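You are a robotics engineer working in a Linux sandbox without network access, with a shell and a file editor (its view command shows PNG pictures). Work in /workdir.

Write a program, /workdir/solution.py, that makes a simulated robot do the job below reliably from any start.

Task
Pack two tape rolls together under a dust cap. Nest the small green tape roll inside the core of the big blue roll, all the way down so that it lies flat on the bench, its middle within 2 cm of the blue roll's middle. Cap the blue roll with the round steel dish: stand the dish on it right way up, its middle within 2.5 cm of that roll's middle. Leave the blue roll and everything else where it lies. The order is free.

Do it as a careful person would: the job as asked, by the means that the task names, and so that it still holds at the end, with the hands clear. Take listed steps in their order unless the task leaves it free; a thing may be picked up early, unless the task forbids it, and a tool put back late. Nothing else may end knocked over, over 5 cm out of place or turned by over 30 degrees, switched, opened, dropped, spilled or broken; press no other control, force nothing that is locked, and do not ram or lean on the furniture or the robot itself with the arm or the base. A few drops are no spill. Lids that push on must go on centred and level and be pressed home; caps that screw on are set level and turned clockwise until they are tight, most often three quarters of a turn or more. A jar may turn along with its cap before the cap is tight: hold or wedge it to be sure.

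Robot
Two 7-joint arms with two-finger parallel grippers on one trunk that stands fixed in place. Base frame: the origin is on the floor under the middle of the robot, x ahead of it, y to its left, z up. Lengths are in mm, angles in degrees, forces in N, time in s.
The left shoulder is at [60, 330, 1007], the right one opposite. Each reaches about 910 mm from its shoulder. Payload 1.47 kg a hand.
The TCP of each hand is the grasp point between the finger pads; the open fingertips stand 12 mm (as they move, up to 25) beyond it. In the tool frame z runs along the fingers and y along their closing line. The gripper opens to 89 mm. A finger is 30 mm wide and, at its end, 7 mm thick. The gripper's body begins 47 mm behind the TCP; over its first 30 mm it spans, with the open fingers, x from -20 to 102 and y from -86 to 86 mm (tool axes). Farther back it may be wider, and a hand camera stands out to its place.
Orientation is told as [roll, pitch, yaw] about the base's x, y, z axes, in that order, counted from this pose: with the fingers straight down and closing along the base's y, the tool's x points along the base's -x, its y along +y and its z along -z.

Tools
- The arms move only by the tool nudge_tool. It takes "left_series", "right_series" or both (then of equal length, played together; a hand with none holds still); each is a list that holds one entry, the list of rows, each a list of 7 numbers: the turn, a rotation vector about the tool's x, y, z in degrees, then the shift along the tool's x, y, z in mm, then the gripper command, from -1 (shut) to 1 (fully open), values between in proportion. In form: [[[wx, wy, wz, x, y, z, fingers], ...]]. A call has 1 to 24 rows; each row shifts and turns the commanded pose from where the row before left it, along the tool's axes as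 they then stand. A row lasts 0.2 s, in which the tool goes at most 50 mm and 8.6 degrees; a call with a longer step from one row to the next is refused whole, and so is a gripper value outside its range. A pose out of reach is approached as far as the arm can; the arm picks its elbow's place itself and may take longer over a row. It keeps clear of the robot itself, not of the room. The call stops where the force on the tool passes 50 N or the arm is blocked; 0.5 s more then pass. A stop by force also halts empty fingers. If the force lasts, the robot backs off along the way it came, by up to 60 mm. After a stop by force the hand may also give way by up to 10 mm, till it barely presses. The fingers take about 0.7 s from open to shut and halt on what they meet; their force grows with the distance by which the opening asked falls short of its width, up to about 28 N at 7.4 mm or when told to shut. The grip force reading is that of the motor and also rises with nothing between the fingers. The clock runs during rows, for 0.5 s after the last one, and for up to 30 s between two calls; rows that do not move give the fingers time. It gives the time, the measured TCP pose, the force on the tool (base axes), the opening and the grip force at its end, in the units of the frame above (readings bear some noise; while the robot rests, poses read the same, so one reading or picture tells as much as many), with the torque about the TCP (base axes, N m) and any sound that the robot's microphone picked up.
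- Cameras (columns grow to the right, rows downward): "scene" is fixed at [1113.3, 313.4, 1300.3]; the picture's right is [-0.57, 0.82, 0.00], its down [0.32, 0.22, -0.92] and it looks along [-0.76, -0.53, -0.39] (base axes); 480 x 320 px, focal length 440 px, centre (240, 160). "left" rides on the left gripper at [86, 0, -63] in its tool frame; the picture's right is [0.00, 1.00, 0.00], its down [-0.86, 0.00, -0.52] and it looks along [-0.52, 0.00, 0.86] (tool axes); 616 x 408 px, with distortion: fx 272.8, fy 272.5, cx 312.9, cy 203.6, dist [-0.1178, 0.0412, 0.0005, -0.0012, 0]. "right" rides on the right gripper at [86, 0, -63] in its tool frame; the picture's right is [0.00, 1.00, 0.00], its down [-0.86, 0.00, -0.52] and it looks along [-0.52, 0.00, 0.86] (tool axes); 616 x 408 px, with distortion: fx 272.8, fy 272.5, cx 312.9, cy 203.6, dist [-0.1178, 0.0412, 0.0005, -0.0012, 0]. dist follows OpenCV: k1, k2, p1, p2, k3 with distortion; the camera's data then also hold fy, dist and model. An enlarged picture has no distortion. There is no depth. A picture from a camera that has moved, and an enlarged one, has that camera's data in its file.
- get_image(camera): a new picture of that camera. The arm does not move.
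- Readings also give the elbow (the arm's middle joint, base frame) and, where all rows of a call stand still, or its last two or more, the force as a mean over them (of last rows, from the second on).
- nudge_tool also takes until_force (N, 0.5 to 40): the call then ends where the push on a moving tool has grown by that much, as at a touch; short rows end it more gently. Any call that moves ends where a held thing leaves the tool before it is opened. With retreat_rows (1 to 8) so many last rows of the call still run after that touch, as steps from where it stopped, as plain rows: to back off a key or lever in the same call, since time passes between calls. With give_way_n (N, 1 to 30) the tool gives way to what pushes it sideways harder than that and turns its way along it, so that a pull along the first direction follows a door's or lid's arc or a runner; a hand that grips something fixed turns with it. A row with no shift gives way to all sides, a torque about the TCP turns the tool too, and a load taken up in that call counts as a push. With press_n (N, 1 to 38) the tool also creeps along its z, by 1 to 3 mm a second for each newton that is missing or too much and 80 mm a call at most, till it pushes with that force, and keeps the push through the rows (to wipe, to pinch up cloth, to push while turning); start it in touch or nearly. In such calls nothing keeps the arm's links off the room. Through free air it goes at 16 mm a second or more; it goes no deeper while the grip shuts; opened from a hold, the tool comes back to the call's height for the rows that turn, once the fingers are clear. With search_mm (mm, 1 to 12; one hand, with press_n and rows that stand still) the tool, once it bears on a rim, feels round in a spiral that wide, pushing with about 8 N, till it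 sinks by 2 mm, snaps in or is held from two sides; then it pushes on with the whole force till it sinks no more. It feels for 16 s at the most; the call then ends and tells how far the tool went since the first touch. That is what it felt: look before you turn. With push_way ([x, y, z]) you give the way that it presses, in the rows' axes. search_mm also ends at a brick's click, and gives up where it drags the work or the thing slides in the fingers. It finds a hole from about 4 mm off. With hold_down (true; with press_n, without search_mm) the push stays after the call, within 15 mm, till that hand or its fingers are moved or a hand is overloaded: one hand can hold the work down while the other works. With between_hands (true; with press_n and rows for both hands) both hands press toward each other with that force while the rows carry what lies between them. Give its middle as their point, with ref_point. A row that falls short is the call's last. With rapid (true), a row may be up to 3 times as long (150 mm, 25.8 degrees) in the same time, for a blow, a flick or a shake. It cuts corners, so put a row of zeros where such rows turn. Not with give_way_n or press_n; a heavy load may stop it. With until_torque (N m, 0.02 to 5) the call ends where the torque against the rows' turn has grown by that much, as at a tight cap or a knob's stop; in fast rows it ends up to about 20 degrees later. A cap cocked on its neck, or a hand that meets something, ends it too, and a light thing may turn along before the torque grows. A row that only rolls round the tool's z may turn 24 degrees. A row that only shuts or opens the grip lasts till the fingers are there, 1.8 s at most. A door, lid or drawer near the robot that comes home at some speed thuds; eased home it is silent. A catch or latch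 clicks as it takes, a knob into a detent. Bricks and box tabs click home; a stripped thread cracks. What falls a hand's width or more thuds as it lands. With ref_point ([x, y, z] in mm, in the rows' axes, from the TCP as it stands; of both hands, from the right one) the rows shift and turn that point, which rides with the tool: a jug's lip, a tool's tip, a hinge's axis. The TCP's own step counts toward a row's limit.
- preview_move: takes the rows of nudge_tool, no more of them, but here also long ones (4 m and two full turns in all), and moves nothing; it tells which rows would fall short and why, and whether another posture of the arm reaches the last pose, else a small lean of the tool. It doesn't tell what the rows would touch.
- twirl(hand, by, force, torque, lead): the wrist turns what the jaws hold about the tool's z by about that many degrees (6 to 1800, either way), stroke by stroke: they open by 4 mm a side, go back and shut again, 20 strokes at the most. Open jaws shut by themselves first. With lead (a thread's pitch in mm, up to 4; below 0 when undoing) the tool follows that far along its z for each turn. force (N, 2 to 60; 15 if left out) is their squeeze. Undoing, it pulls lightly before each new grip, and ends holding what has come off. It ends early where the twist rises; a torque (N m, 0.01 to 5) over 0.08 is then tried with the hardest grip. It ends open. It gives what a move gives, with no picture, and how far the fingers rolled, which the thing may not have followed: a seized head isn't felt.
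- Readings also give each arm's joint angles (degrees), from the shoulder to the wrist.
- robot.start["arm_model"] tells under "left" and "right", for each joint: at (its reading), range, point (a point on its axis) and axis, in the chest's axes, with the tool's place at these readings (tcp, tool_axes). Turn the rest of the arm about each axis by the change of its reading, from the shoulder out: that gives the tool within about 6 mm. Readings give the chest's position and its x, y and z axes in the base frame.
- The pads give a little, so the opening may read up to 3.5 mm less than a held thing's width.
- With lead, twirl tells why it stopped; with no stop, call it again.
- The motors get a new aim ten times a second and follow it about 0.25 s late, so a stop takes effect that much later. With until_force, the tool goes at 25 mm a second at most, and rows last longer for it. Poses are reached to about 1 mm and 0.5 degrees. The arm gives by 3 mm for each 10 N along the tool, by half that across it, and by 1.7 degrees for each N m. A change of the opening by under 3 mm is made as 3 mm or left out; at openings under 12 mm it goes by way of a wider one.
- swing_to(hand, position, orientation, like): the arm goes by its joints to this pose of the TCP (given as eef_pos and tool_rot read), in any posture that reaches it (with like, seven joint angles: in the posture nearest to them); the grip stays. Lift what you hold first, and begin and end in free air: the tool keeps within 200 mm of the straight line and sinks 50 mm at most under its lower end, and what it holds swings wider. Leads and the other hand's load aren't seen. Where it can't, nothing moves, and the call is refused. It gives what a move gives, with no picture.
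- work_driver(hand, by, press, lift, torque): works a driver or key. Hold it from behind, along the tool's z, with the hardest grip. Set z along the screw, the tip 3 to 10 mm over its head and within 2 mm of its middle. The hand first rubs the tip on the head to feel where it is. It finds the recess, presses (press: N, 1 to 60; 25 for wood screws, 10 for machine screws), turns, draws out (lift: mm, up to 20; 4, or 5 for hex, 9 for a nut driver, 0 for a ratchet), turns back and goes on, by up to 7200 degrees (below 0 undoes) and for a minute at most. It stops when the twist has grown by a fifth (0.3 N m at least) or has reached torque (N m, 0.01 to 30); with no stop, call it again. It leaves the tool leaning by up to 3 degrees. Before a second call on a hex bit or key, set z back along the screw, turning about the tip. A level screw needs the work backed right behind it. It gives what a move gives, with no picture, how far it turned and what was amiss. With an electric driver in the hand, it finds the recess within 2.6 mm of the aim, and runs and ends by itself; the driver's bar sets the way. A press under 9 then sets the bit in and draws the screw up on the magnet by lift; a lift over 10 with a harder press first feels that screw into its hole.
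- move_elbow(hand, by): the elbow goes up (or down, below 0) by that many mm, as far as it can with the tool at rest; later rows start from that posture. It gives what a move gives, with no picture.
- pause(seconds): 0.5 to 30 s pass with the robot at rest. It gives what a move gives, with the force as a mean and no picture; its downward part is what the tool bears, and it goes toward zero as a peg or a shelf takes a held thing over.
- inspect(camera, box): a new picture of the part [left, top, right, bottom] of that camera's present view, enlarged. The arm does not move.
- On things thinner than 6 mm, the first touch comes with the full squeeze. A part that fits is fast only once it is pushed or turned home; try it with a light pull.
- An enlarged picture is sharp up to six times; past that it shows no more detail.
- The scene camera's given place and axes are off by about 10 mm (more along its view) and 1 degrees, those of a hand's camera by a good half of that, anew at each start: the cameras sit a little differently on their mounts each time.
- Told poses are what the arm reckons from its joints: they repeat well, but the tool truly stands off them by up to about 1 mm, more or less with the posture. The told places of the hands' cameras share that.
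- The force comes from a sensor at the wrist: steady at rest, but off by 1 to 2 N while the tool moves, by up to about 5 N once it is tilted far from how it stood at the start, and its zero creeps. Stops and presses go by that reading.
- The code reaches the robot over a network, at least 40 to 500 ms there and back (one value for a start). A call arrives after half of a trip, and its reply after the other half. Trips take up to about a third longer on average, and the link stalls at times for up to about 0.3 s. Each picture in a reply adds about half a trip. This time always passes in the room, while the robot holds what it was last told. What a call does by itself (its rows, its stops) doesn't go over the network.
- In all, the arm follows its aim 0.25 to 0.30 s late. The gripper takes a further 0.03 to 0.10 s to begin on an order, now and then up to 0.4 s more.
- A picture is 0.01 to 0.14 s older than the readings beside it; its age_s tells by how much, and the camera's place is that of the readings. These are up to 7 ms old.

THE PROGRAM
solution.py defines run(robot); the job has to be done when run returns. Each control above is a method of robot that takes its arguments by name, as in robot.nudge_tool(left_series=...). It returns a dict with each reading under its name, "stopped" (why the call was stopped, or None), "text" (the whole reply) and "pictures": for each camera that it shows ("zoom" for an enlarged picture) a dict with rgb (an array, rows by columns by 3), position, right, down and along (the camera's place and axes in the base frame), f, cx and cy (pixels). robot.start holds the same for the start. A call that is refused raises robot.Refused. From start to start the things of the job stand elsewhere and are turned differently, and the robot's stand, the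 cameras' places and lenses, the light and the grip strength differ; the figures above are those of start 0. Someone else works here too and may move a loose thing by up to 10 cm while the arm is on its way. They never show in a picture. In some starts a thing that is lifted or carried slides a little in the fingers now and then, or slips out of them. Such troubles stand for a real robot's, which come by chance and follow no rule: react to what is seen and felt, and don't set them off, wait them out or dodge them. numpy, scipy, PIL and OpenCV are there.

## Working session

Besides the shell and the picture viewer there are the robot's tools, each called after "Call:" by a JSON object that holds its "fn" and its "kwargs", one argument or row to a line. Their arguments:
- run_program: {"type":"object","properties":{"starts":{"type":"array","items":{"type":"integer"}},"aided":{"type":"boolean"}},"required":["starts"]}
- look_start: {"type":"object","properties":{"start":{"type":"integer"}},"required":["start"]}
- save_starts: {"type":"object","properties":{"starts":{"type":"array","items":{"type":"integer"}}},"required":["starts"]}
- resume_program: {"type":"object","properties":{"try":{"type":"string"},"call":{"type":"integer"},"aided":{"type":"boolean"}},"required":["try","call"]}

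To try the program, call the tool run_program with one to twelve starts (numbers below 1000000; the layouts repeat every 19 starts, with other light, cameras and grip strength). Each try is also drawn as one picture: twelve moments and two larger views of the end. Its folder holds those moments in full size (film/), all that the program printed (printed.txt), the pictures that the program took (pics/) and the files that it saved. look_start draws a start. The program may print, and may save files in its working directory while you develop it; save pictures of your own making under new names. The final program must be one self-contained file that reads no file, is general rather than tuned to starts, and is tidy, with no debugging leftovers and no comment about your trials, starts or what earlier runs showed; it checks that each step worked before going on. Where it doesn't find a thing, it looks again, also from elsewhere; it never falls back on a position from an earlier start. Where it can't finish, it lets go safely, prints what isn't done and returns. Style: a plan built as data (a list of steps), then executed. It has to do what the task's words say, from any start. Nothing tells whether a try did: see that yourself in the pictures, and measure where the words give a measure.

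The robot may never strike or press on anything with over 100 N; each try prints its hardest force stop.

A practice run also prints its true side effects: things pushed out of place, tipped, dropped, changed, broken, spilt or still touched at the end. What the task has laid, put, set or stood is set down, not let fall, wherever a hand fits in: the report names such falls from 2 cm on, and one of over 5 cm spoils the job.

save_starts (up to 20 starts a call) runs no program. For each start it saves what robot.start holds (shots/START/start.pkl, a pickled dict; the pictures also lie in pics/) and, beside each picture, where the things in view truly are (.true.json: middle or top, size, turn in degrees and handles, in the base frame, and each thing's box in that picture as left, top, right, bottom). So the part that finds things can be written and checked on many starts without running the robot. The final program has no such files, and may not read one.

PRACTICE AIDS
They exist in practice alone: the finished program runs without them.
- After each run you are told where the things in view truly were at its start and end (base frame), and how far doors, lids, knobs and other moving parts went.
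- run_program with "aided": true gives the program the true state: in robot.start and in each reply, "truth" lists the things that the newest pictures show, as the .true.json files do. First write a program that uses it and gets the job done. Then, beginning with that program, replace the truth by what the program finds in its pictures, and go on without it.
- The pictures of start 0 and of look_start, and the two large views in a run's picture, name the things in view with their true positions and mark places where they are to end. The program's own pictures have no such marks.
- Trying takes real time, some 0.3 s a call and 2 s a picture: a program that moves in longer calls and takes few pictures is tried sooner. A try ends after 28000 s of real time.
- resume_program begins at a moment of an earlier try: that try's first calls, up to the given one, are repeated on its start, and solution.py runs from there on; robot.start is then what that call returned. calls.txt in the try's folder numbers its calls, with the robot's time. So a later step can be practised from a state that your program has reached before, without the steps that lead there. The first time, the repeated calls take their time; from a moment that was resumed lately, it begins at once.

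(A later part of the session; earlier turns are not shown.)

```bash
cd /workdir; cat src/c_rig.py src/d_world.py
```

```text
# ---------------------------------------------------------------- arms

class StepFailed(Exception):
    """A step did not have the result that it should."""


def finger_points(opening, profile):
    """Points on both fingers (tool frame), for a profile of (half width, way out from the pad, way back from the tip)."""
    return np.array([(edge * half_width, side * (opening / 2.0 + out), tip_reach(opening) - back)
                     for half_width, out, back in profile for side in (1.0, -1.0) for edge in (-1.0, 0.0, 1.0)])


def fingertips(opening):
    """The ends of the fingers and of the ribs on their backs."""
    return finger_points(opening, ((FINGER_HALF_WIDTH, 0.0, 0.0), (FINGER_HALF_WIDTH, FINGER_THICKNESS, 0.0),
                                   (FINGER_HALF_WIDTH / 2.0, RIB_THICKNESS, RIB_START)))


def knuckles(opening):
    return finger_points(opening, ((FINGER_HALF_WIDTH, 16.0, 39.0), (FINGER_HALF_WIDTH, 28.0, 42.0)))


def lowest(tool, opening):
    return float(tool.to_base(fingertips(opening))[:, 2].min())


def hand_body(opening):
    """Points on the parts of the hand behind its fingertips that could meet something first (tool frame)."""
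    housing = [(x, side * y, -47.0) for side in (1.0, -1.0)
               for x, y in ((-20.0, opening / 2.0 + 42.0), (20.0, opening / 2.0 + 42.0), (60.0, 25.0), (102.0, 25.0))]
    return np.vstack([knuckles(opening), housing])


class Arm:
    """An arm's kinematics, to tell ahead of a move what it reaches and in which posture."""

    def __init__(self, start, hand):
        model = start["arm_model"][hand]
        chest = Pose(np.array(start["chest position"]), np.array(start["chest axes"]).T)
        self.side = SIDES[hand]
        self.reference = np.array(model["at"])
        self.limits = np.array(model["range"])
        self.pivots = chest.to_base(model["point"])
        self.axes = np.array([unit(chest.axes @ axis) for axis in model["axis"]])
        self.tool = Pose(chest.to_base(model["tcp"]), chest.axes @ np.array(model["tool_axes"]).T)
        self.shoulder = self.pivots[0]

    def _forward(self, joints):
        turns = Rotation.from_rotvec(self.axes * np.radians(joints - self.reference)[:, None]).as_matrix()
        link, pivots, axes = Pose(np.zeros(3), np.eye(3)), [], []
        for pivot, axis, joint_turn in zip(self.pivots, self.axes, turns):
            pivots.append(link.to_base(pivot))
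            axes.append(link.axes @ axis)
            link = Pose(link.to_base(pivot - joint_turn @ pivot), link.axes @ joint_turn)
        return Pose(link.to_base(self.tool.position), link.axes @ self.tool.axes), np.array(pivots), np.array(axes)

    def bearing(self, point):
        return math.degrees(math.atan2(point[1] - self.shoulder[1], point[0] - self.shoulder[0]))

    def posture(self, pose):
        """Elbow-up joint angles for the pose and a cost for how awkward they are; None if out of easy reach."""
        inward = -self.side * self.bearing(pose.position)
        wrist_turn = self.side * math.degrees(math.atan2(-pose.axes[0, 1], pose.axes[1, 1]))
        joints = np.array([inward, 20.0, 0.0, 90.0, 0.0, 70.0, (inward + wrist_turn) % 360.0 - 180.0])
        used, lever = [0, 1, 3, 4, 5, 6], 200.0
        for _ in range(25):
            reached, pivots, axes = self._forward(joints)
            error = np.append(pose.position - reached.position,
                              lever * Rotation.from_matrix(pose.axes @ reached.axes.T).as_rotvec())
            if norm(error) < 0.5:
                break
            jacobian = np.hstack([np.cross(axes, reached.position - pivots), lever * axes]).T[:, used]
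            change = np.linalg.solve(jacobian.T @ jacobian + 25.0 * np.eye(6), jacobian.T @ error)
            joints[used] += np.clip(np.degrees(change), -20.0, 20.0)
        else:
            return None
        stretch = norm(pivots[5] - self.shoulder)
        margin = np.minimum(joints - self.limits[:, 0], self.limits[:, 1] - joints).min()
        if not 210.0 < stretch < 636.0 or margin < 10.0:
            return None
        return joints, max(stretch - 610.0, 0.0) / 8.0 + max(300.0 - stretch, 0.0) / 15.0

    def within_reach(self, pose):
        """The pose, drawn back toward the shoulder as far as needed."""
        back = unit((self.shoulder - pose.position) * (1.0, 1.0, 0.0))
        for distance in [*range(0, 400, 20), -40, -80]:
            if self.posture(pose.shifted(distance * back)):
                return pose.shifted(distance * back)
        raise StepFailed("no posture reaches the place")


def rows_between(start, goal, fingers, shares):
    """Rows for nudge_tool that lead straight from start to goal; shares tell how far along each one ends."""
    whole_turn = Rotation.from_matrix(start.axes.T @ goal.axes).as_rotvec()
    rows = []
    for before, after in zip([0.0, *shares], shares):
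        axes = start.axes @ Rotation.from_rotvec(whole_turn * before).as_matrix()
        shift = axes.T @ (goal.position - start.position) * (after - before)
        rows.append([*np.degrees(whole_turn * (after - before)).tolist(), *shift.tolist(), fingers])
    return rows


def pose_gap(first, second):
    """Distance and angle between two poses."""
    return (norm(first.position - second.position),
            math.degrees(Rotation.from_matrix(first.axes.T @ second.axes).magnitude()))


class Rig:
    """The robot's controls, in terms of poses."""

    MAX_ROWS = 24

    def __init__(self, robot):
        self.robot = robot
        self.state = robot.start
        self.arms = {hand: Arm(robot.start, hand) for hand in HANDS}
        self.asked_opening = {hand: self.opening(hand) for hand in HANDS}
        self.mount_error = {hand: np.zeros(3) for hand in HANDS}
        self.calibration_shots = {hand: [] for hand in HANDS}

    def tool(self, hand):
        axes = Rotation.from_euler("xyz", self.state[f"{hand}_tool_rot"], degrees=True).as_matrix() @ TOOL_DOWN
        return Pose(np.array(self.state[f"{hand}_eef_pos"], float), axes)

    def opening(self, hand):
        return self.state[f"{hand}_opening"]

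    def lowest(self, hand):
        """The height of the fingers' lowest point."""
        return lowest(self.tool(hand), self.opening(hand))

    def _call(self, control, **arguments):
        try:
            return getattr(self.robot, control)(**arguments)
        except self.robot.Refused as refusal:
            raise StepFailed(f"{control} was refused: {refusal}") from refusal

    def _finger_command(self, hand):
        return float(np.clip(2.0 * self.asked_opening[hand] / FULL_OPENING - 1.0, -1.0, 1.0))

    def _play(self, hand, rows, **options):
        for first in range(0, len(rows), self.MAX_ROWS):
            self.state = self._call("nudge_tool", **{f"{hand}_series": [rows[first:first + self.MAX_ROWS]]}, **options)
            if self.state["stopped"]:
                break
        return self.state["stopped"]

    def move(self, hand, goal, speed=220.0):
        """A straight move with a soft start and end."""
        for _ in range(2):
            distance, angle = pose_gap(self.tool(hand), goal)
            count = max(math.ceil(1.5 * max(distance / (0.2 * speed), angle / 8.0)), 2)
            time = np.linspace(0.0, 1.0, count + 1)[1:]
            stopped = self._play(hand, rows_between(self.tool(hand), goal, self._finger_command(hand),
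                                                    time * time * (3.0 - 2.0 * time)))
            if stopped:
                raise StepFailed(f"the move was stopped: {stopped}")
            distance, angle = pose_gap(self.tool(hand), goal)
            if distance < 2.5 and angle < 1.5:
                return
        if distance > 8.0 or angle > 4.0:
            raise StepFailed(f"the {hand} hand fell short by {distance:.0f} mm and {angle:.0f} degrees")

    def feel(self, hand, shift, force=3.5):
        """Shifts the hand slowly until it meets something; tells whether it did."""
        tool, shares = self.tool(hand), np.linspace(0.0, 1.0, math.ceil(norm(shift) / 4.0) + 1)[1:]
        rows = rows_between(tool, tool.shifted(shift), self._finger_command(hand), shares)
        return bool(self._play(hand, rows, until_force=force))

    def set_fingers(self, hand, opening):
        self.asked_opening[hand] = opening
        self._play(hand, [[0.0] * 6 + [self._finger_command(hand)]] * 2)

    def grips_something(self, hand):
        """Lets shut fingers come to rest, and tells whether something is between them."""
        if self.asked_opening[hand] > 0.0:
            return False
        self.set_fingers(hand, 0.0)
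        return self.opening(hand) > 0.5

    def swing(self, hand, goal):
        """A long move through free air that ends in the elbow-up posture."""
        goal = self.arms[hand].within_reach(goal)
        joints = self.arms[hand].posture(goal)[0]
        if np.abs(joints - self.state[f"{hand}_joint angles"]).max() < 3.0:
            return
        orientation = Rotation.from_matrix(goal.axes @ TOOL_DOWN).as_euler("xyz", degrees=True)
        try:
            self.state = self._call("swing_to", hand=hand, position=goal.position.tolist(),
                                    orientation=orientation.tolist(), like=joints.tolist())
        except StepFailed:
            self.move(hand, goal)
        if self.state["stopped"] or pose_gap(self.tool(hand), goal)[0] > 15.0:
            raise StepFailed(f"the {hand} hand did not get through: {self.state['stopped']}")

    def view_of(self, hand, picture, calibrate=False):
        """The view of a hand's picture; the first few with free fingertips also calibrate its camera."""
        tool, shots = self.tool(hand), self.calibration_shots[hand]
        if calibrate and len(shots) < 3:
            shots.append((View(picture), tool, self.opening(hand)))
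            self.mount_error[hand] = camera_mount_error(shots)
        return View(picture, tool.axes @ self.mount_error[hand])

    def look(self, camera, calibrate=False):
        picture = self._call("get_image", camera=camera)["pictures"][camera]
        return self.view_of(camera, picture, calibrate) if camera in HANDS else View(picture)


# ---------------------------------------------------------------- what is known of the bench

NEAR = 330.0
PLACED = 14.0
SMALL_SLIDE = 11.0


@dataclass
class World:
    """The bench's height and the latest sighting of each thing."""
    bench: float = None
    bench_touched: bool = False
    green_inside: bool = False
    things: dict = field(default_factory=dict)
    overviews: list = field(default_factory=list)
    failed_grips: list = field(default_factory=list)

    @property
    def blue_top(self):
        return self.bench + BLUE.height

    def note(self, thing):
        """Keeps the sighting, unless one from nearer by agrees with it."""
        known = self.things.get(thing.kind)
        if known is None or thing.distance < known.distance or thing.shift_from(known) > 0.035 * thing.distance:
            self.things[thing.kind] = thing

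    def take_overview(self, views, kinds):
        """Looks for the things in these views and returns those that it did not find."""
        self.overviews += views
        if self.bench is None:
            self.gauge_bench(views)
        if self.bench is None:
            return kinds
        missing = []
        for kind in kinds:
            found = [thing for view in views if (thing := self.find(view, kind))]
            if not found and kind is BLUE and self.blue_is_covered():
                found = [thing for view in views if (thing := self.find_blue_under(view))]
            if found:
                self.note(max(found, key=lambda thing: thing.support - thing.distance / 600.0))
            elif not (kind is GREEN and self.green_inside):
                missing.append(kind)
            if found and kind is GREEN:
                self.green_inside = self.nested() and self.things[GREEN].distance < NEAR
        return missing

    def note_others(self, view, but):
        for kind in (BLUE, GREEN, DISH):
            thing = kind is not but and self.find(view, kind, tilts=())
            if thing and thing.support > 0.7:
                self.note(thing)

    def gauge_bench(self, views):
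        """A roll's size in a picture tells its distance, and so the height of the bench under it."""
        estimates = []
        for view, kind in itertools.product(views, (BLUE, GREEN)):
            heights = view.position[2] - np.geomspace(200.0, 600.0, 8) if self.bench is None else [self.bench + kind.height]
            for seed in [seed for height in heights for seed in level_seeds(view, kind, height, 1)]:
                thing = fit_thing(view, seed)
                if thing.support > 0.8 and (self.bench is None or abs(thing.foot[2] - self.bench) < 15.0):
                    estimates.append((norm(thing.top - view.position) ** 2 / kind.radius, thing.foot[2]))
                    break
        if estimates and not self.bench_touched:
            self.set_bench(min(estimates)[1])

    def find(self, view, kind, tilts=(18.0, 40.0)):
        """The thing as it lies in this view, or None. It counts as level unless a near view plainly says otherwise."""
        known = [self.things[kind]] if kind in self.things else []
        floors = (self.bench,) if kind is BLUE else (self.bench, self.blue_top)
        seeds = [levelled(thing) for thing in known]
        seeds += [seed for floor in floors for seed in level_seeds(view, kind, floor + kind.height, 2)]
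        best = self._best_fit(view, seeds, LEVEL)
        if tilts and kind is not BLUE and (best is None or best.support < 0.7):
            near = [seed for seed in known + seeds if norm(seed.top - view.position) < NEAR]
            near += [tilted for seed in near[-4:] for tilted in tilted_seeds(seed, tilts)]
            best = self._best_fit(view, near, FREE, self._can_rest, least=best.support + 0.1 if best else 0.45) or best
        return best and self._seated(view, best)

    def find_held(self, view, expected, earlier_view):
        """The thing as it hangs in the fingers; None unless that is close to how it should.

        Part of a rim fits many poses. So where little of it shows, the thing must look as it did before,
        or else no deeper slide may explain the picture better.
        """
        held = fit_thing(view, expected, FREE)
        if held.support < 0.6:
            if likeness(earlier_view, view, view.to_pixels(view.project(expected.ring(expected.kind.radius)))) > 0.45:
                return expected
            sunk = [replace(expected, top=expected.top - sag * UP) for sag in (0.0, 7.0, 14.0, 21.0, 28.0)]
            seeds = sunk + [tilted for seed in sunk for tilted in tilted_seeds(seed, (9.0,))]
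            held = self._best_fit(view, seeds, FREE, least=0.4, enough=0.6)
        return held if held and held.shift_from(expected) < SMALL_SLIDE else None

    def _best_fit(self, view, seeds, freedom, plausible=bool, least=0.45, enough=0.75):
        best = None
        for seed in seeds:
            thing = fit_thing(view, seed, freedom)
            if thing.support > least and -20.0 < thing.foot[2] - self.bench < 80.0 and plausible(thing):
                best, least = thing, thing.support
                if least > enough:
                    break
        return best

    def _can_rest(self, thing):
        """Whether the thing can lie tilted like that. A rim fits its picture in two ways, and this tells them apart."""
        if thing.tilt > 45.0:
            return False
        if not self._overlaps_blue(thing, thing.kind.radius):
            return thing.support > 0.65
        away = (thing.middle - self.things[BLUE].middle)[:2]
        return thing.kind is GREEN or thing.tilt < 5.0 or unit(away) @ unit(thing.axis[:2]) > 0.6

    def _overlaps_blue(self, thing, reach=0.0):
        return thing.kind is not BLUE and BLUE in self.things and thing.offset_from(self.things[BLUE]) < BLUE.radius + reach

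    def _seated(self, view, thing):
        """Sets a thing on the surface that it lies on; the farther off it is, the more along the line of sight."""
        level = thing.tilt < 5.0
        if level:
            thing = levelled(thing)
        on_blue = self._overlaps_blue(thing) and thing.lowest > self.bench + BLUE.height / 2.0
        gap = (self.blue_top if on_blue else self.bench) - thing.lowest
        if abs(gap) > (4.0 if level else 12.0) + 0.035 * thing.distance:
            return thing
        sight = unit(thing.top - view.position)
        along = gap * sight[2] / (sight[2] ** 2 + (60.0 / thing.distance) ** 2)
        return replace(thing, top=thing.top + np.append(along * sight[:2], gap))

    def find_blue_under(self, view):
        """The blue roll by its outer contour alone, which is all that shows from under the dish; or None."""
        known = replace(self.things[BLUE], kind=replace(BLUE, core=0.0))
        seeds = [known] + [replace(seed, top=seed.top + BLUE.height * UP)
                           for seed in level_seeds(view, known.kind, known.foot[2])]
        best = self._best_fit(view, seeds, SLIDE, least=0.2, enough=0.3)
        return best and replace(best, kind=BLUE)

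    def set_bench(self, height):
        for thing in self.things.values():
            thing.top = thing.top + (height - self.bench) * UP
        self.bench = height

    def goal_of(self, kind, spot=None):
        """Where the thing's foot is to be when the fingers let go of it: on that spot, or else at the blue roll."""
        if spot is not None:
            return np.append(spot[:2], self.bench)
        return self.things[BLUE].top - (GREEN.height - GREEN_GRIP_DEPTH if kind is GREEN else 0.0) * UP

    def lies_flat(self, thing, floor):
        return thing.tilt < 7.0 and abs(thing.foot[2] - floor) < 7.0

    def nested(self):
        green, blue = self.things.get(GREEN), self.things.get(BLUE)
        return (bool(green and blue) and green.offset_from(blue) < PLACED
                and self.lies_flat(green, self.bench) and self.lies_flat(blue, self.bench))

    def blue_is_covered(self):
        dish, blue = self.things.get(DISH), self.things.get(BLUE)
        return bool(dish and blue) and dish.offset_from(blue) < DISH.radius + BLUE.core

    def capped(self):
        dish, blue = self.things.get(DISH), self.things.get(BLUE)
        return bool(dish and blue) and self.lies_flat(dish, self.blue_top) and dish.offset_from(blue) < PLACED

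    def cluttered(self, spots, views, own=None):
        """The share of these spots on the bench that no view shows as bare wood (or as the roll that is meant)."""
        points = np.column_stack([spots[:, :2], np.full(len(spots), self.bench)])
        bare = np.zeros(len(points), bool)
        for view in views:
            ideal = view.project(points)
            free = view.wood | (view.scores[own.colour] > -0.02) if own and own.core else view.wood
            bare |= (view.sample(free, view.to_pixels(ideal)) > 0.5) & (np.abs(ideal).max(axis=1) < 1.5 * view.focal)
        return 1.0 - bare.mean()

    def free_spots(self, thing):
        """Spots of bare wood with room for the thing, those that make the shortest way to the blue roll first."""
        radius, blue = thing.kind.radius + 25.0, self.things[BLUE]
        disc = np.vstack([share * radius * circle(24) for share in (0.3, 0.65, 1.0)])
        others = [other for other in self.things.values() if other.kind is not thing.kind]
        spots = [np.append(blue.top[:2] + reach * way, self.bench) for reach in (170.0, 230.0, 300.0) for way in circle(24)]
        spots = [spot for spot in spots if all(norm((spot - other.top)[:2]) > radius + other.kind.radius for other in others)
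                 and self.cluttered(spot[:2] + disc, self.overviews) < 0.02]
        return sorted(spots, key=lambda spot: norm(spot - thing.foot) + 1.5 * norm(spot - blue.foot))

    def things_along(self, kind, way):
        """The other things that this one passes over or close by on that way, each with the first point where it does."""
        passed = []
        for other in self.things.values():
            close = np.hypot(*(way - other.top)[:, :2].T) < kind.radius + other.kind.radius + 10.0
            if other.kind is not kind and close.any():
                passed.append((other, way[close.argmax()]))
        return passed

    def clearance(self, points, ignore):
        """How far the points keep from the bench and from the things, but for the one to ignore."""
        least = points[:, 2].min() - self.bench
        for kind, thing in self.things.items():
            if kind is not ignore:
                local = Pose(thing.foot, upright_to(thing.axis)).from_base(points)
                radii = np.hypot(local[:, 0], local[:, 1])
                least = min(least, np.max([radii - kind.radius, kind.core - radii, local[:, 2] - kind.height], axis=0).min())
        return least


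# ---------------------------------------------------------------- grips

# The fingers do not fit into the blue core beside the green roll, so they take that
# roll across by its upper half and lower it until they stand on the blue roll.
GREEN_GRIP_DEPTH = 10.5
# The dish is pinched by its wall, the fingers leaning as the wall does; so it hangs level.
DISH_WALL_LEAN = 20.0
DISH_GRIP_RADIUS = 61.5
DISH_GRIP_HEIGHT = 13.0
SET_DOWN_FORCE = 4.5


@dataclass(frozen=True)
class Handling:
    """The measures by which a kind of thing is taken, carried and let go."""
    approach_opening: float
    held_opening: tuple      # the least and the most that a sound grip reads
    release_opening: float
    back_off: float          # the way along the fingers that takes them clear of the thing
    carry_height: float      # of its foot over the bench
    worst_sag: float         # how much lower it can hang after a slide
    tolerance: float         # how well it is centred before it is lowered


HANDLING = {
    GREEN: Handling(approach_opening=80.0, held_opening=(56.0, 66.0), release_opening=72.0,
                    back_off=27.0, carry_height=37.0, worst_sag=12.0, tolerance=2.0),
    DISH: Handling(approach_opening=28.0, held_opening=(1.5, 9.0), release_opening=24.0,
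                   back_off=44.0, carry_height=44.0, worst_sag=35.0, tolerance=5.0),
}


def frame_of(thing):
    return Pose(thing.foot, upright_to(thing.axis))


def tool_on(frame, grip):
    return Pose(frame.to_base(grip.position), frame.axes @ grip.axes)


def grip_of(tool, thing):
    frame = frame_of(thing)
    return Pose(frame.from_base(tool.position), frame.axes.T @ tool.axes)


def thing_in(tool, grip, kind):
    """The thing that the tool holds with that grip."""
    axes = tool.axes @ grip.axes.T
    return Thing(kind, tool.position - axes @ (grip.position - kind.height * UP), axes[:, 2])


def backed_off(tool, kind):
    """The pose drawn back along the fingers until they are just clear of the thing that they grip."""
    return tool.shifted(-HANDLING[kind].back_off * tool.axes[:, 2])


def spun(grip, heading):
    """The same grip, taken from another side of the round thing."""
    return tool_on(Pose(np.zeros(3), turn("z", heading)), grip)


def grips_for(kind):
    """The ways to hold a thing, each as (cost, the tool's pose in the thing's frame), best first."""
    grips = []
    if kind is GREEN:
        for pitch in (0.0, -5.0, 5.0, -10.0, 10.0, -15.0, 15.0):
            axes = turn("y", pitch) @ TOOL_DOWN
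            tips = (GREEN.height - GREEN_GRIP_DEPTH + FINGER_HALF_WIDTH * abs(axes[0, 2])) * UP
            grips.append((abs(pitch) / 2.0, Pose(tips - tip_reach(2.0 * GREEN.radius) * axes[:, 2], axes)))
    else:
        for side in (1.0, -1.0):
            axes = turn("x", -side * DISH_WALL_LEAN) @ TOOL_DOWN
            tips = np.array([0.0, side * DISH_GRIP_RADIUS, DISH_GRIP_HEIGHT])
            grips.append((0.0, Pose(tips - tip_reach(6.0) * axes[:, 2], axes)))
    return grips


@dataclass
class Grasp:
    """A way to bring a thing somewhere: the tool's pose in its frame, and the turn to give it on the way."""
    cost: float
    grip: Pose
    spin: float


def choose_grasp(arm, world, kind, spot=None, views=()):
    """The cheapest grasp with which that arm takes the thing and brings it to its goal; or None."""
    thing, goal, handling = world.things[kind], world.goal_of(kind, spot), HANDLING[kind]
    opening = handling.approach_opening

    def rated(tool, rise):
        """The cost of that pose and the wrist's angle in it; None if the hand has no room or reach there or above."""
        if world.clearance(tool.to_base(hand_body(opening)), kind) < 6.0:
            return None
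        raised = arm.posture(tool.shifted(rise * UP))
        posture = raised and arm.posture(tool)
        if not posture:
            return None
        wrist = posture[0][6]
        reaching_over = 30.0 * max(-tool.axes[0, 2], 0.0) + 3.0 * max(tool.axes[0, 0], 0.0)
        return max(raised[1], posture[1]) + abs(wrist + 120.0) / 90.0 + reaching_over, wrist

    def clutter(tool):
        spots = tool.to_base(np.vstack([fingertips(opening + 2.0), fingertips(opening + 14.0), knuckles(opening)]))
        spots = spots[np.hypot(*(spots - thing.middle)[:, :2].T) > kind.radius]
        return 8.0 * world.cluttered(spots, views, kind) if views and len(spots) else 0.0

    def mistrust(tool):
        gaps = [pose_gap(tool, failed) for failed in world.failed_grips]
        return 3.0 * sum(distance < 60.0 and angle < 25.0 for distance, angle in gaps)

    best = None
    for grip_cost, grip in grips_for(kind):
        if best and best.cost <= grip_cost:
            break
        picks, places = [], []
        for heading in range(0, 360, 15):
            tool = tool_on(frame_of(thing), spun(grip, heading))
            if world.clearance(tool.to_base(fingertips(opening)), kind) > 1.5:
                if rating := rated(tool, handling.carry_height):
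                    picks.append((heading, rating[0] + clutter(tool) + mistrust(tool), rating[1]))
            if rating := rated(spun(grip, heading).shifted(goal), world.bench + handling.carry_height - goal[2]):
                places.append((heading, *rating))
        for (first, pick_cost, pick_wrist), (last, place_cost, place_wrist) in itertools.product(picks, places):
            spin = (last - first + 180.0) % 360.0 - 180.0
            cost = grip_cost + pick_cost + place_cost + abs(spin) / 60.0
            if max(abs(spin), abs(pick_wrist - place_wrist)) < 100.0 and (best is None or cost < best.cost):
                best = Grasp(cost, spun(grip, first), spin)
    return best
```

```bash
cd /workdir; cat src/e_job.py
```

```text
# ---------------------------------------------------------------- the job's state

LOOK_HEIGHT = 130.0
HOVER_GAP = 12.0
STRIDE = 30.0
MAX_STRIDES = 30
MAX_PLANS = 24
MAX_FRUITLESS_PLANS = 6
PARKING = {hand: Pose(np.array([380.0, side * 480.0, 1130.0]), turn("z", side * 55.0) @ TOOL_DOWN)
           for hand, side in SIDES.items()}
LOOKOUTS = [(hand, Pose(np.array([x, side * y, 1130.0]), turn("z", side * heading) @ TOOL_DOWN))
            for x, y, heading in ((470.0, 90.0, 5.0), (470.0, 400.0, 40.0), (570.0, 250.0, 20.0))
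            for hand, side in SIDES.items()]


@dataclass
class Transfer:
    """One hand brings one thing to a spot on the bench or, with no spot, to the blue roll."""
    hand: str
    kind: Kind
    spot: np.ndarray = None
    grasp: Grasp = None
    taken_at: Pose = None    # the tool's pose when the fingers shut
    held_with: Pose = None   # the tool's pose in the held thing's frame
    held_view: View = None   # the last view that bore this out

    @property
    def handling(self):
        return HANDLING[self.kind]


class Job:
    """What the steps share: the robot, what is known of the bench, and the transfer under way."""

    def __init__(self, robot):
        self.rig = Rig(robot)
        self.world = World()
        self.transfer = None

    def grip_pose(self, transfer):
        return tool_on(frame_of(self.world.things[transfer.kind]), transfer.grasp.grip)

    def check_hold(self, transfer):
        least, most = transfer.handling.held_opening
        if not least < self.rig.opening(transfer.hand) < most:
            raise StepFailed(f"the {transfer.kind.name} is not held")

    def sight_held(self, view, transfer):
        """Notes where the held thing is now; tells whether the view shows it hanging much as it did."""
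        tool = self.rig.tool(transfer.hand)
        expected = thing_in(tool, transfer.held_with, transfer.kind)
        held = self.world.find_held(view, expected, transfer.held_view)
        self.world.things[transfer.kind] = held or expected
        if held:
            transfer.held_with, transfer.held_view = grip_of(tool, held), view
        return bool(held)

    def sight(self, view, kind):
        """Finds the thing in a close view and notes its place; returns how far it lies from the last one."""
        before, thing = self.world.things.get(kind), self.world.find(view, kind)
        if thing is None:
            raise StepFailed(f"the {kind.name} does not show where it should")
        self.world.things[kind] = thing
        return thing.shift_from(before)

    def sight_blue(self, view, over):
        """Notes the blue roll's place if the view shows it under that other thing; tells whether it does."""
        blue = self.world.find_blue_under(view) if over is DISH else self.world.find(view, BLUE)
        if blue:
            self.world.things[BLUE] = blue
        return bool(blue)


# ---------------------------------------------------------------- steps

def other_hand(hand):
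    return HANDS[1 - HANDS.index(hand)]


def park(job, hand):
    job.rig.swing(hand, PARKING[hand])


def look_out(job, hand, lookout):
    park(job, other_hand(hand))
    job.rig.swing(hand, lookout)
    return job.rig.look(hand, calibrate=True)


def survey(job, thorough):
    """Looks from one place after another until everything has been seen; if thorough, from all of them."""
    job.world.overviews = []
    views = [job.rig.look(camera, calibrate=True) for camera in (*HANDS, "scene")]
    further_views = (look_out(job, hand, lookout) for hand, lookout in LOOKOUTS)
    missing = job.world.take_overview(views + list(further_views) if thorough else views, [DISH, BLUE, GREEN])
    while missing:
        view = next(further_views, None)
        if view is None:
            raise StepFailed("not found: " + ", ".join(kind.name for kind in missing))
        missing = job.world.take_overview([view], missing)


def make_room(job, transfer):
    job.transfer = transfer
    park(job, other_hand(transfer.hand))


def settle_grasp(job, transfer, views=()):
    world, hand, kind = job.world, transfer.hand, transfer.kind
    transfer.grasp = choose_grasp(job.rig.arms[hand], world, kind, transfer.spot, views)
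    if transfer.grasp is None:
        raise StepFailed(f"the {hand} hand has no grasp on the {kind.name}")


def approach(job, transfer):
    """Looks down on the thing, and settles on a grasp that keeps the fingers off whatever lies beside it."""
    rig, world, hand, kind = job.rig, job.world, transfer.hand, transfer.kind
    settle_grasp(job, transfer)
    rig.swing(hand, job.grip_pose(transfer).shifted(LOOK_HEIGHT * UP))
    rig.set_fingers(hand, transfer.handling.approach_opening)
    view = rig.look(hand, calibrate=True)
    world.gauge_bench([view])
    job.sight(view, kind)
    world.note_others(view, kind)
    settle_grasp(job, transfer, [view, *world.overviews])


def hover(job, transfer):
    """Brings the fingertips just over the thing, and corrects until a look finds it right under them."""
    rig, hand, kind = job.rig, transfer.hand, transfer.kind
    for tolerance in (2.5, 3.5, 5.0):
        rig.move(hand, backed_off(job.grip_pose(transfer), kind))
        moved = job.sight(rig.look(hand), kind)
        if moved < tolerance:
            return
        if moved > 15.0:
            break
    raise StepFailed(f"the {kind.name} has been moved")


def descend(job, transfer):
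    """Feels down to the grip. Beside the green roll, a light touch of the bench gives its exact height."""
    rig, world, hand, kind = job.rig, job.world, transfer.hand, transfer.kind
    grip = job.grip_pose(transfer)
    if kind is GREEN and not world.bench_touched and world.lies_flat(world.things[kind], world.bench):
        beyond = lowest(grip, rig.opening(hand)) - world.bench + 7.0
        touched = rig.feel(hand, grip.position - beyond * UP - rig.tool(hand).position)
        height = rig.lowest(hand)
        blocked = not touched or height > world.bench + 7.0
        if not blocked:
            world.set_bench(height)
            world.bench_touched = True
            rig.move(hand, job.grip_pose(transfer), speed=60.0)
    else:
        rig.feel(hand, grip.position - rig.tool(hand).position)
        blocked = pose_gap(rig.tool(hand), grip)[0] > 6.0
    if blocked:
        raise StepFailed(f"the fingers did not get down beside the {kind.name}")
    if job.sight(rig.look(hand), kind) > 7.0:
        raise StepFailed(f"the {kind.name} is not between the fingers")


def close(job, transfer):
    job.rig.set_fingers(transfer.hand, 0.0)
    transfer.held_view = job.rig.look(transfer.hand)
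    transfer.taken_at = job.rig.tool(transfer.hand)
    transfer.held_with = grip_of(transfer.taken_at, job.world.things[transfer.kind])
    job.check_hold(transfer)


def way_to_goal(job, transfer):
    """Points along the straight way from the held thing's foot to its goal."""
    return np.linspace(job.world.things[transfer.kind].foot, job.world.goal_of(transfer.kind, transfer.spot), 100)


def carry_to(job, transfer, point, spin=0.0, speed=100.0):
    """Brings the held thing upright over that point and checks how it hangs.

    It goes low, but over whatever is known to stand between it and its goal.
    """
    rig, world, hand, kind = job.rig, job.world, transfer.hand, transfer.kind
    tops = [other.highest + HOVER_GAP for other, _ in world.things_along(kind, way_to_goal(job, transfer))]
    foot = np.append(point[:2], max([world.bench + transfer.handling.carry_height, *tops]))
    held = world.things[kind]
    grip = grip_of(rig.tool(hand), levelled(held) if held.tilt < 4.0 else held)
    rig.move(hand, tool_on(Pose(foot, turn("z", spin)), grip), speed)
    job.check_hold(transfer)
    view = rig.look(hand)
    if not job.sight_held(view, transfer):
        raise StepFailed(f"the {kind.name} has slid in the fingers")
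    return view


def lift(job, transfer):
    carry_to(job, transfer, job.world.things[transfer.kind].foot)


def carry(job, transfer):
    """Carries the thing to its goal; near a roll it goes in short strides, so that a sag shows before it shoves that."""
    world, kind, spin = job.world, transfer.kind, transfer.grasp.spin
    for _ in range(MAX_STRIDES):
        way = way_to_goal(job, transfer)
        stops = [way[-1]] + [point for _, point in world.things_along(kind, way)]
        free = min(norm((stop - way[0])[:2]) for stop in stops)
        share = max(free, STRIDE) / max(norm((way[-1] - way[0])[:2]), STRIDE)
        view = carry_to(job, transfer, way[0] + share * (way[-1] - way[0]), share * spin, speed=150.0)
        if share > 0.999:
            return
        spin *= 1.0 - share
        world.things[BLUE] = world.find(view, BLUE) or world.things[BLUE]
    raise StepFailed(f"the {kind.name} did not get to its goal")


def align(job, transfer):
    """Centres the held thing over the blue roll, going by pictures that show both."""
    world, kind = job.world, transfer.kind
    view = job.rig.look(transfer.hand)
    for _ in range(8):
        if not job.sight_blue(view, kind):
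            raise StepFailed("the blue roll does not show where it should")
        held, blue = world.things[kind], world.things[BLUE]
        offset = held.offset_from(blue)
        if offset < transfer.handling.tolerance and held.tilt < 5.0:
            return
        view = carry_to(job, transfer, held.middle + (blue.middle - held.middle) * STRIDE / max(offset, STRIDE))
    raise StepFailed(f"the {kind.name} could not be centred over the blue roll")


def check_nest(job, _):
    world = job.world
    world.green_inside = world.things[GREEN].offset_from(world.things[BLUE]) < BLUE.core
    if not world.green_inside:
        raise StepFailed("the blue roll is no longer where the green one was last seen")


def sink(job, transfer, way):
    """Feels down that far with the held thing; tells whether it met something."""
    touched = job.rig.feel(transfer.hand, -way * UP, SET_DOWN_FORCE)
    job.check_hold(transfer)
    job.world.things[transfer.kind] = thing_in(job.rig.tool(transfer.hand), transfer.held_with, transfer.kind)
    return touched


def lower(job, transfer):
    """Feels down until the thing stands."""
    things, kind = job.world.things, transfer.kind
    floor = job.world.goal_of(kind, transfer.spot)[2]
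    if not sink(job, transfer, things[kind].foot[2] - floor + 12.0) or things[kind].foot[2] > floor + 6.0:
        raise StepFailed(f"the {kind.name} did not come down where it should")


def lower_into_core(job, transfer):
    """Lowers the roll until the fingertips stand on the blue one; any deeper, they would jam in the core as they open."""
    sink(job, transfer, job.rig.lowest(transfer.hand) - job.world.blue_top + 1.5)
    if job.rig.lowest(transfer.hand) > job.world.blue_top + 3.0:
        raise StepFailed("the green roll did not go into the core")


def check_centred(job, transfer):
    things, kind = job.world.things, transfer.kind
    if job.sight_blue(job.rig.look(transfer.hand), kind) and things[kind].offset_from(things[BLUE]) > PLACED:
        raise StepFailed("the blue roll has been moved")


def release(job, transfer):
    job.rig.set_fingers(transfer.hand, transfer.handling.release_opening)


def withdraw(job, transfer):
    """Draws the fingers out along their own line, if they are down among the things."""
    rig, hand = job.rig, transfer.hand
    if rig.lowest(hand) < job.world.blue_top + DISH.height + HOVER_GAP:
        rig.move(hand, backed_off(rig.tool(hand), transfer.kind), speed=100.0)


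def confirm(job, transfer):
    world, kind = job.world, transfer.kind
    view = job.rig.look(transfer.hand)
    job.sight(view, kind)
    if transfer.spot is not None:
        done = world.lies_flat(world.things[kind], world.bench)
    elif kind is GREEN:
        job.sight_blue(view, kind)
        done = world.green_inside = world.nested()
    else:
        job.sight_blue(view, kind)
        done = world.capped()
    if not done:
        raise StepFailed(f"the {kind.name} does not lie as it should")


def rise(job, transfer):
    rig, hand = job.rig, transfer.hand
    job.transfer = None
    way = job.world.bench + LOOK_HEIGHT + 20.0 - rig.lowest(hand)
    if way > 0.0:
        rig.move(hand, rig.arms[hand].within_reach(rig.tool(hand).shifted(way * UP)))


def move_over_core(job, transfer):
    rig, hand, blue = job.rig, transfer.hand, job.world.things[BLUE]
    heading = rig.arms[hand].bearing(blue.top) + SIDES[hand] * 30.0
    rig.swing(hand, Pose(blue.top + LOOK_HEIGHT * UP, turn("z", heading) @ TOOL_DOWN))
    rig.set_fingers(hand, FULL_OPENING)


def bring_back(job, transfer):
    """Brings the held thing back over where it was taken; higher up if it does not hang as it did."""
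    rig, hand = job.rig, transfer.hand
    if transfer.taken_at is None or norm((rig.tool(hand).position - transfer.taken_at.position)[:2]) < 10.0:
        return
    above = transfer.taken_at.shifted(transfer.handling.carry_height * UP)
    rig.move(hand, rig.tool(hand).shifted(max(above.position[2] - rig.tool(hand).position[2], 0.0) * UP), speed=100.0)
    if not job.sight_held(rig.look(hand), transfer):
        above = above.shifted(transfer.handling.worst_sag * UP)
        rig.move(hand, rig.tool(hand).shifted(transfer.handling.worst_sag * UP), speed=100.0)
    rig.move(hand, above, speed=150.0)


def set_down(job, transfer):
    job.rig.feel(transfer.hand, (job.world.bench - job.rig.lowest(transfer.hand)) * UP, SET_DOWN_FORCE)


def let_go(job):
    """After a failure: sets down what the hand holds where it was taken, and lifts the hand clear."""
    transfer = job.transfer
    if transfer is None:
        return
    job.world.failed_grips.append(transfer.taken_at or job.rig.tool(transfer.hand))
    for action in (bring_back, set_down, release):
        with suppress(StepFailed):
            if job.rig.grips_something(transfer.hand):
                action(job, transfer)
    for action in (withdraw, rise):
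        with suppress(StepFailed):
            action(job, transfer)


# ---------------------------------------------------------------- the plan

@dataclass
class Step:
    action: Callable
    transfer: Transfer


FETCHING = (make_room, approach, hover, descend, close, lift, carry)
LEAVING = (release, withdraw, confirm, rise)
TO_BLUE = {
    GREEN: (*FETCHING, align, lower_into_core, check_centred, *LEAVING),
    DISH: (*FETCHING, align, check_nest, lower, check_centred, *LEAVING),
}
ASIDE = (*FETCHING, lower, *LEAVING)
LOOKING_INTO_CORE = (make_room, move_over_core, confirm, rise)


def steps_of(transfer, actions):
    return [Step(action, transfer) for action in actions]


def foresee(world, kind, spot=None):
    """The bench as it will be once the thing stands on that spot or at the blue roll."""
    return replace(world, things={**world.things, kind: Thing(kind, world.goal_of(kind, spot) + kind.height * UP)})


def best_transfer(arms, world, kind, spot=None):
    """The transfer with the hand that does it best; None if neither can."""
    grasps = {hand: grasp for hand in HANDS if (grasp := choose_grasp(arms[hand], world, kind, spot))}
    return Transfer(min(grasps, key=lambda hand: grasps[hand].cost), kind, spot) if grasps else None


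def transfer_aside(arms, world, kind):
    """A transfer to a bare spot of the bench from which a hand can go on to the blue roll."""
    for spot in world.free_spots(world.things[kind])[:8]:
        transfer = best_transfer(arms, world, kind, spot)
        if transfer and best_transfer(arms, foresee(world, kind, spot), kind):
            return transfer
    raise StepFailed(f"no hand can bring the {kind.name} to the blue roll")


def steps_to_blue(arms, world, kind):
    """The steps that bring a thing to the blue roll, by way of the bench where no hand reaches both."""
    if transfer := best_transfer(arms, world, kind):
        return steps_of(transfer, TO_BLUE[kind])
    aside = transfer_aside(arms, world, kind)
    return steps_of(aside, ASIDE) + steps_to_blue(arms, foresee(world, kind, aside.spot), kind)


def make_plan(arms, world):
    """The steps that finish the job, going by what was last seen."""
    plan = []
    if not world.green_inside:
        if world.blue_is_covered():
            aside = transfer_aside(arms, world, DISH)
            plan += steps_of(aside, ASIDE)
            world = foresee(world, DISH, aside.spot)
        if world.nested():
            hand = min(HANDS, key=lambda hand: norm(arms[hand].shoulder - world.things[BLUE].top))
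            plan += steps_of(Transfer(hand, GREEN), LOOKING_INTO_CORE)
        else:
            plan += steps_to_blue(arms, world, GREEN)
        world = foresee(world, GREEN)
    if not world.capped():
        plan += steps_to_blue(arms, world, DISH)
    return plan


def run(robot):
    job, fruitless = Job(robot), 0
    for _ in range(MAX_PLANS):
        try:
            survey(job, thorough=fruitless >= 2)
            for step in make_plan(job.rig.arms, job.world):
                step.action(job, step.transfer)
            break
        except StepFailed as failure:
            print(f"Setback: {failure}.")
            fruitless = 0 if job.transfer and job.transfer.taken_at else fruitless + 1
            let_go(job)
        if fruitless > MAX_FRUITLESS_PLANS:
            break
    for hand in HANDS:
        with suppress(StepFailed):
            park(job, hand)
    if not job.world.green_inside:
        print("Not done: the green roll is not nested in the blue roll.")
    if not job.world.capped():
        print("Not done: the dish does not cap the blue roll.")
```

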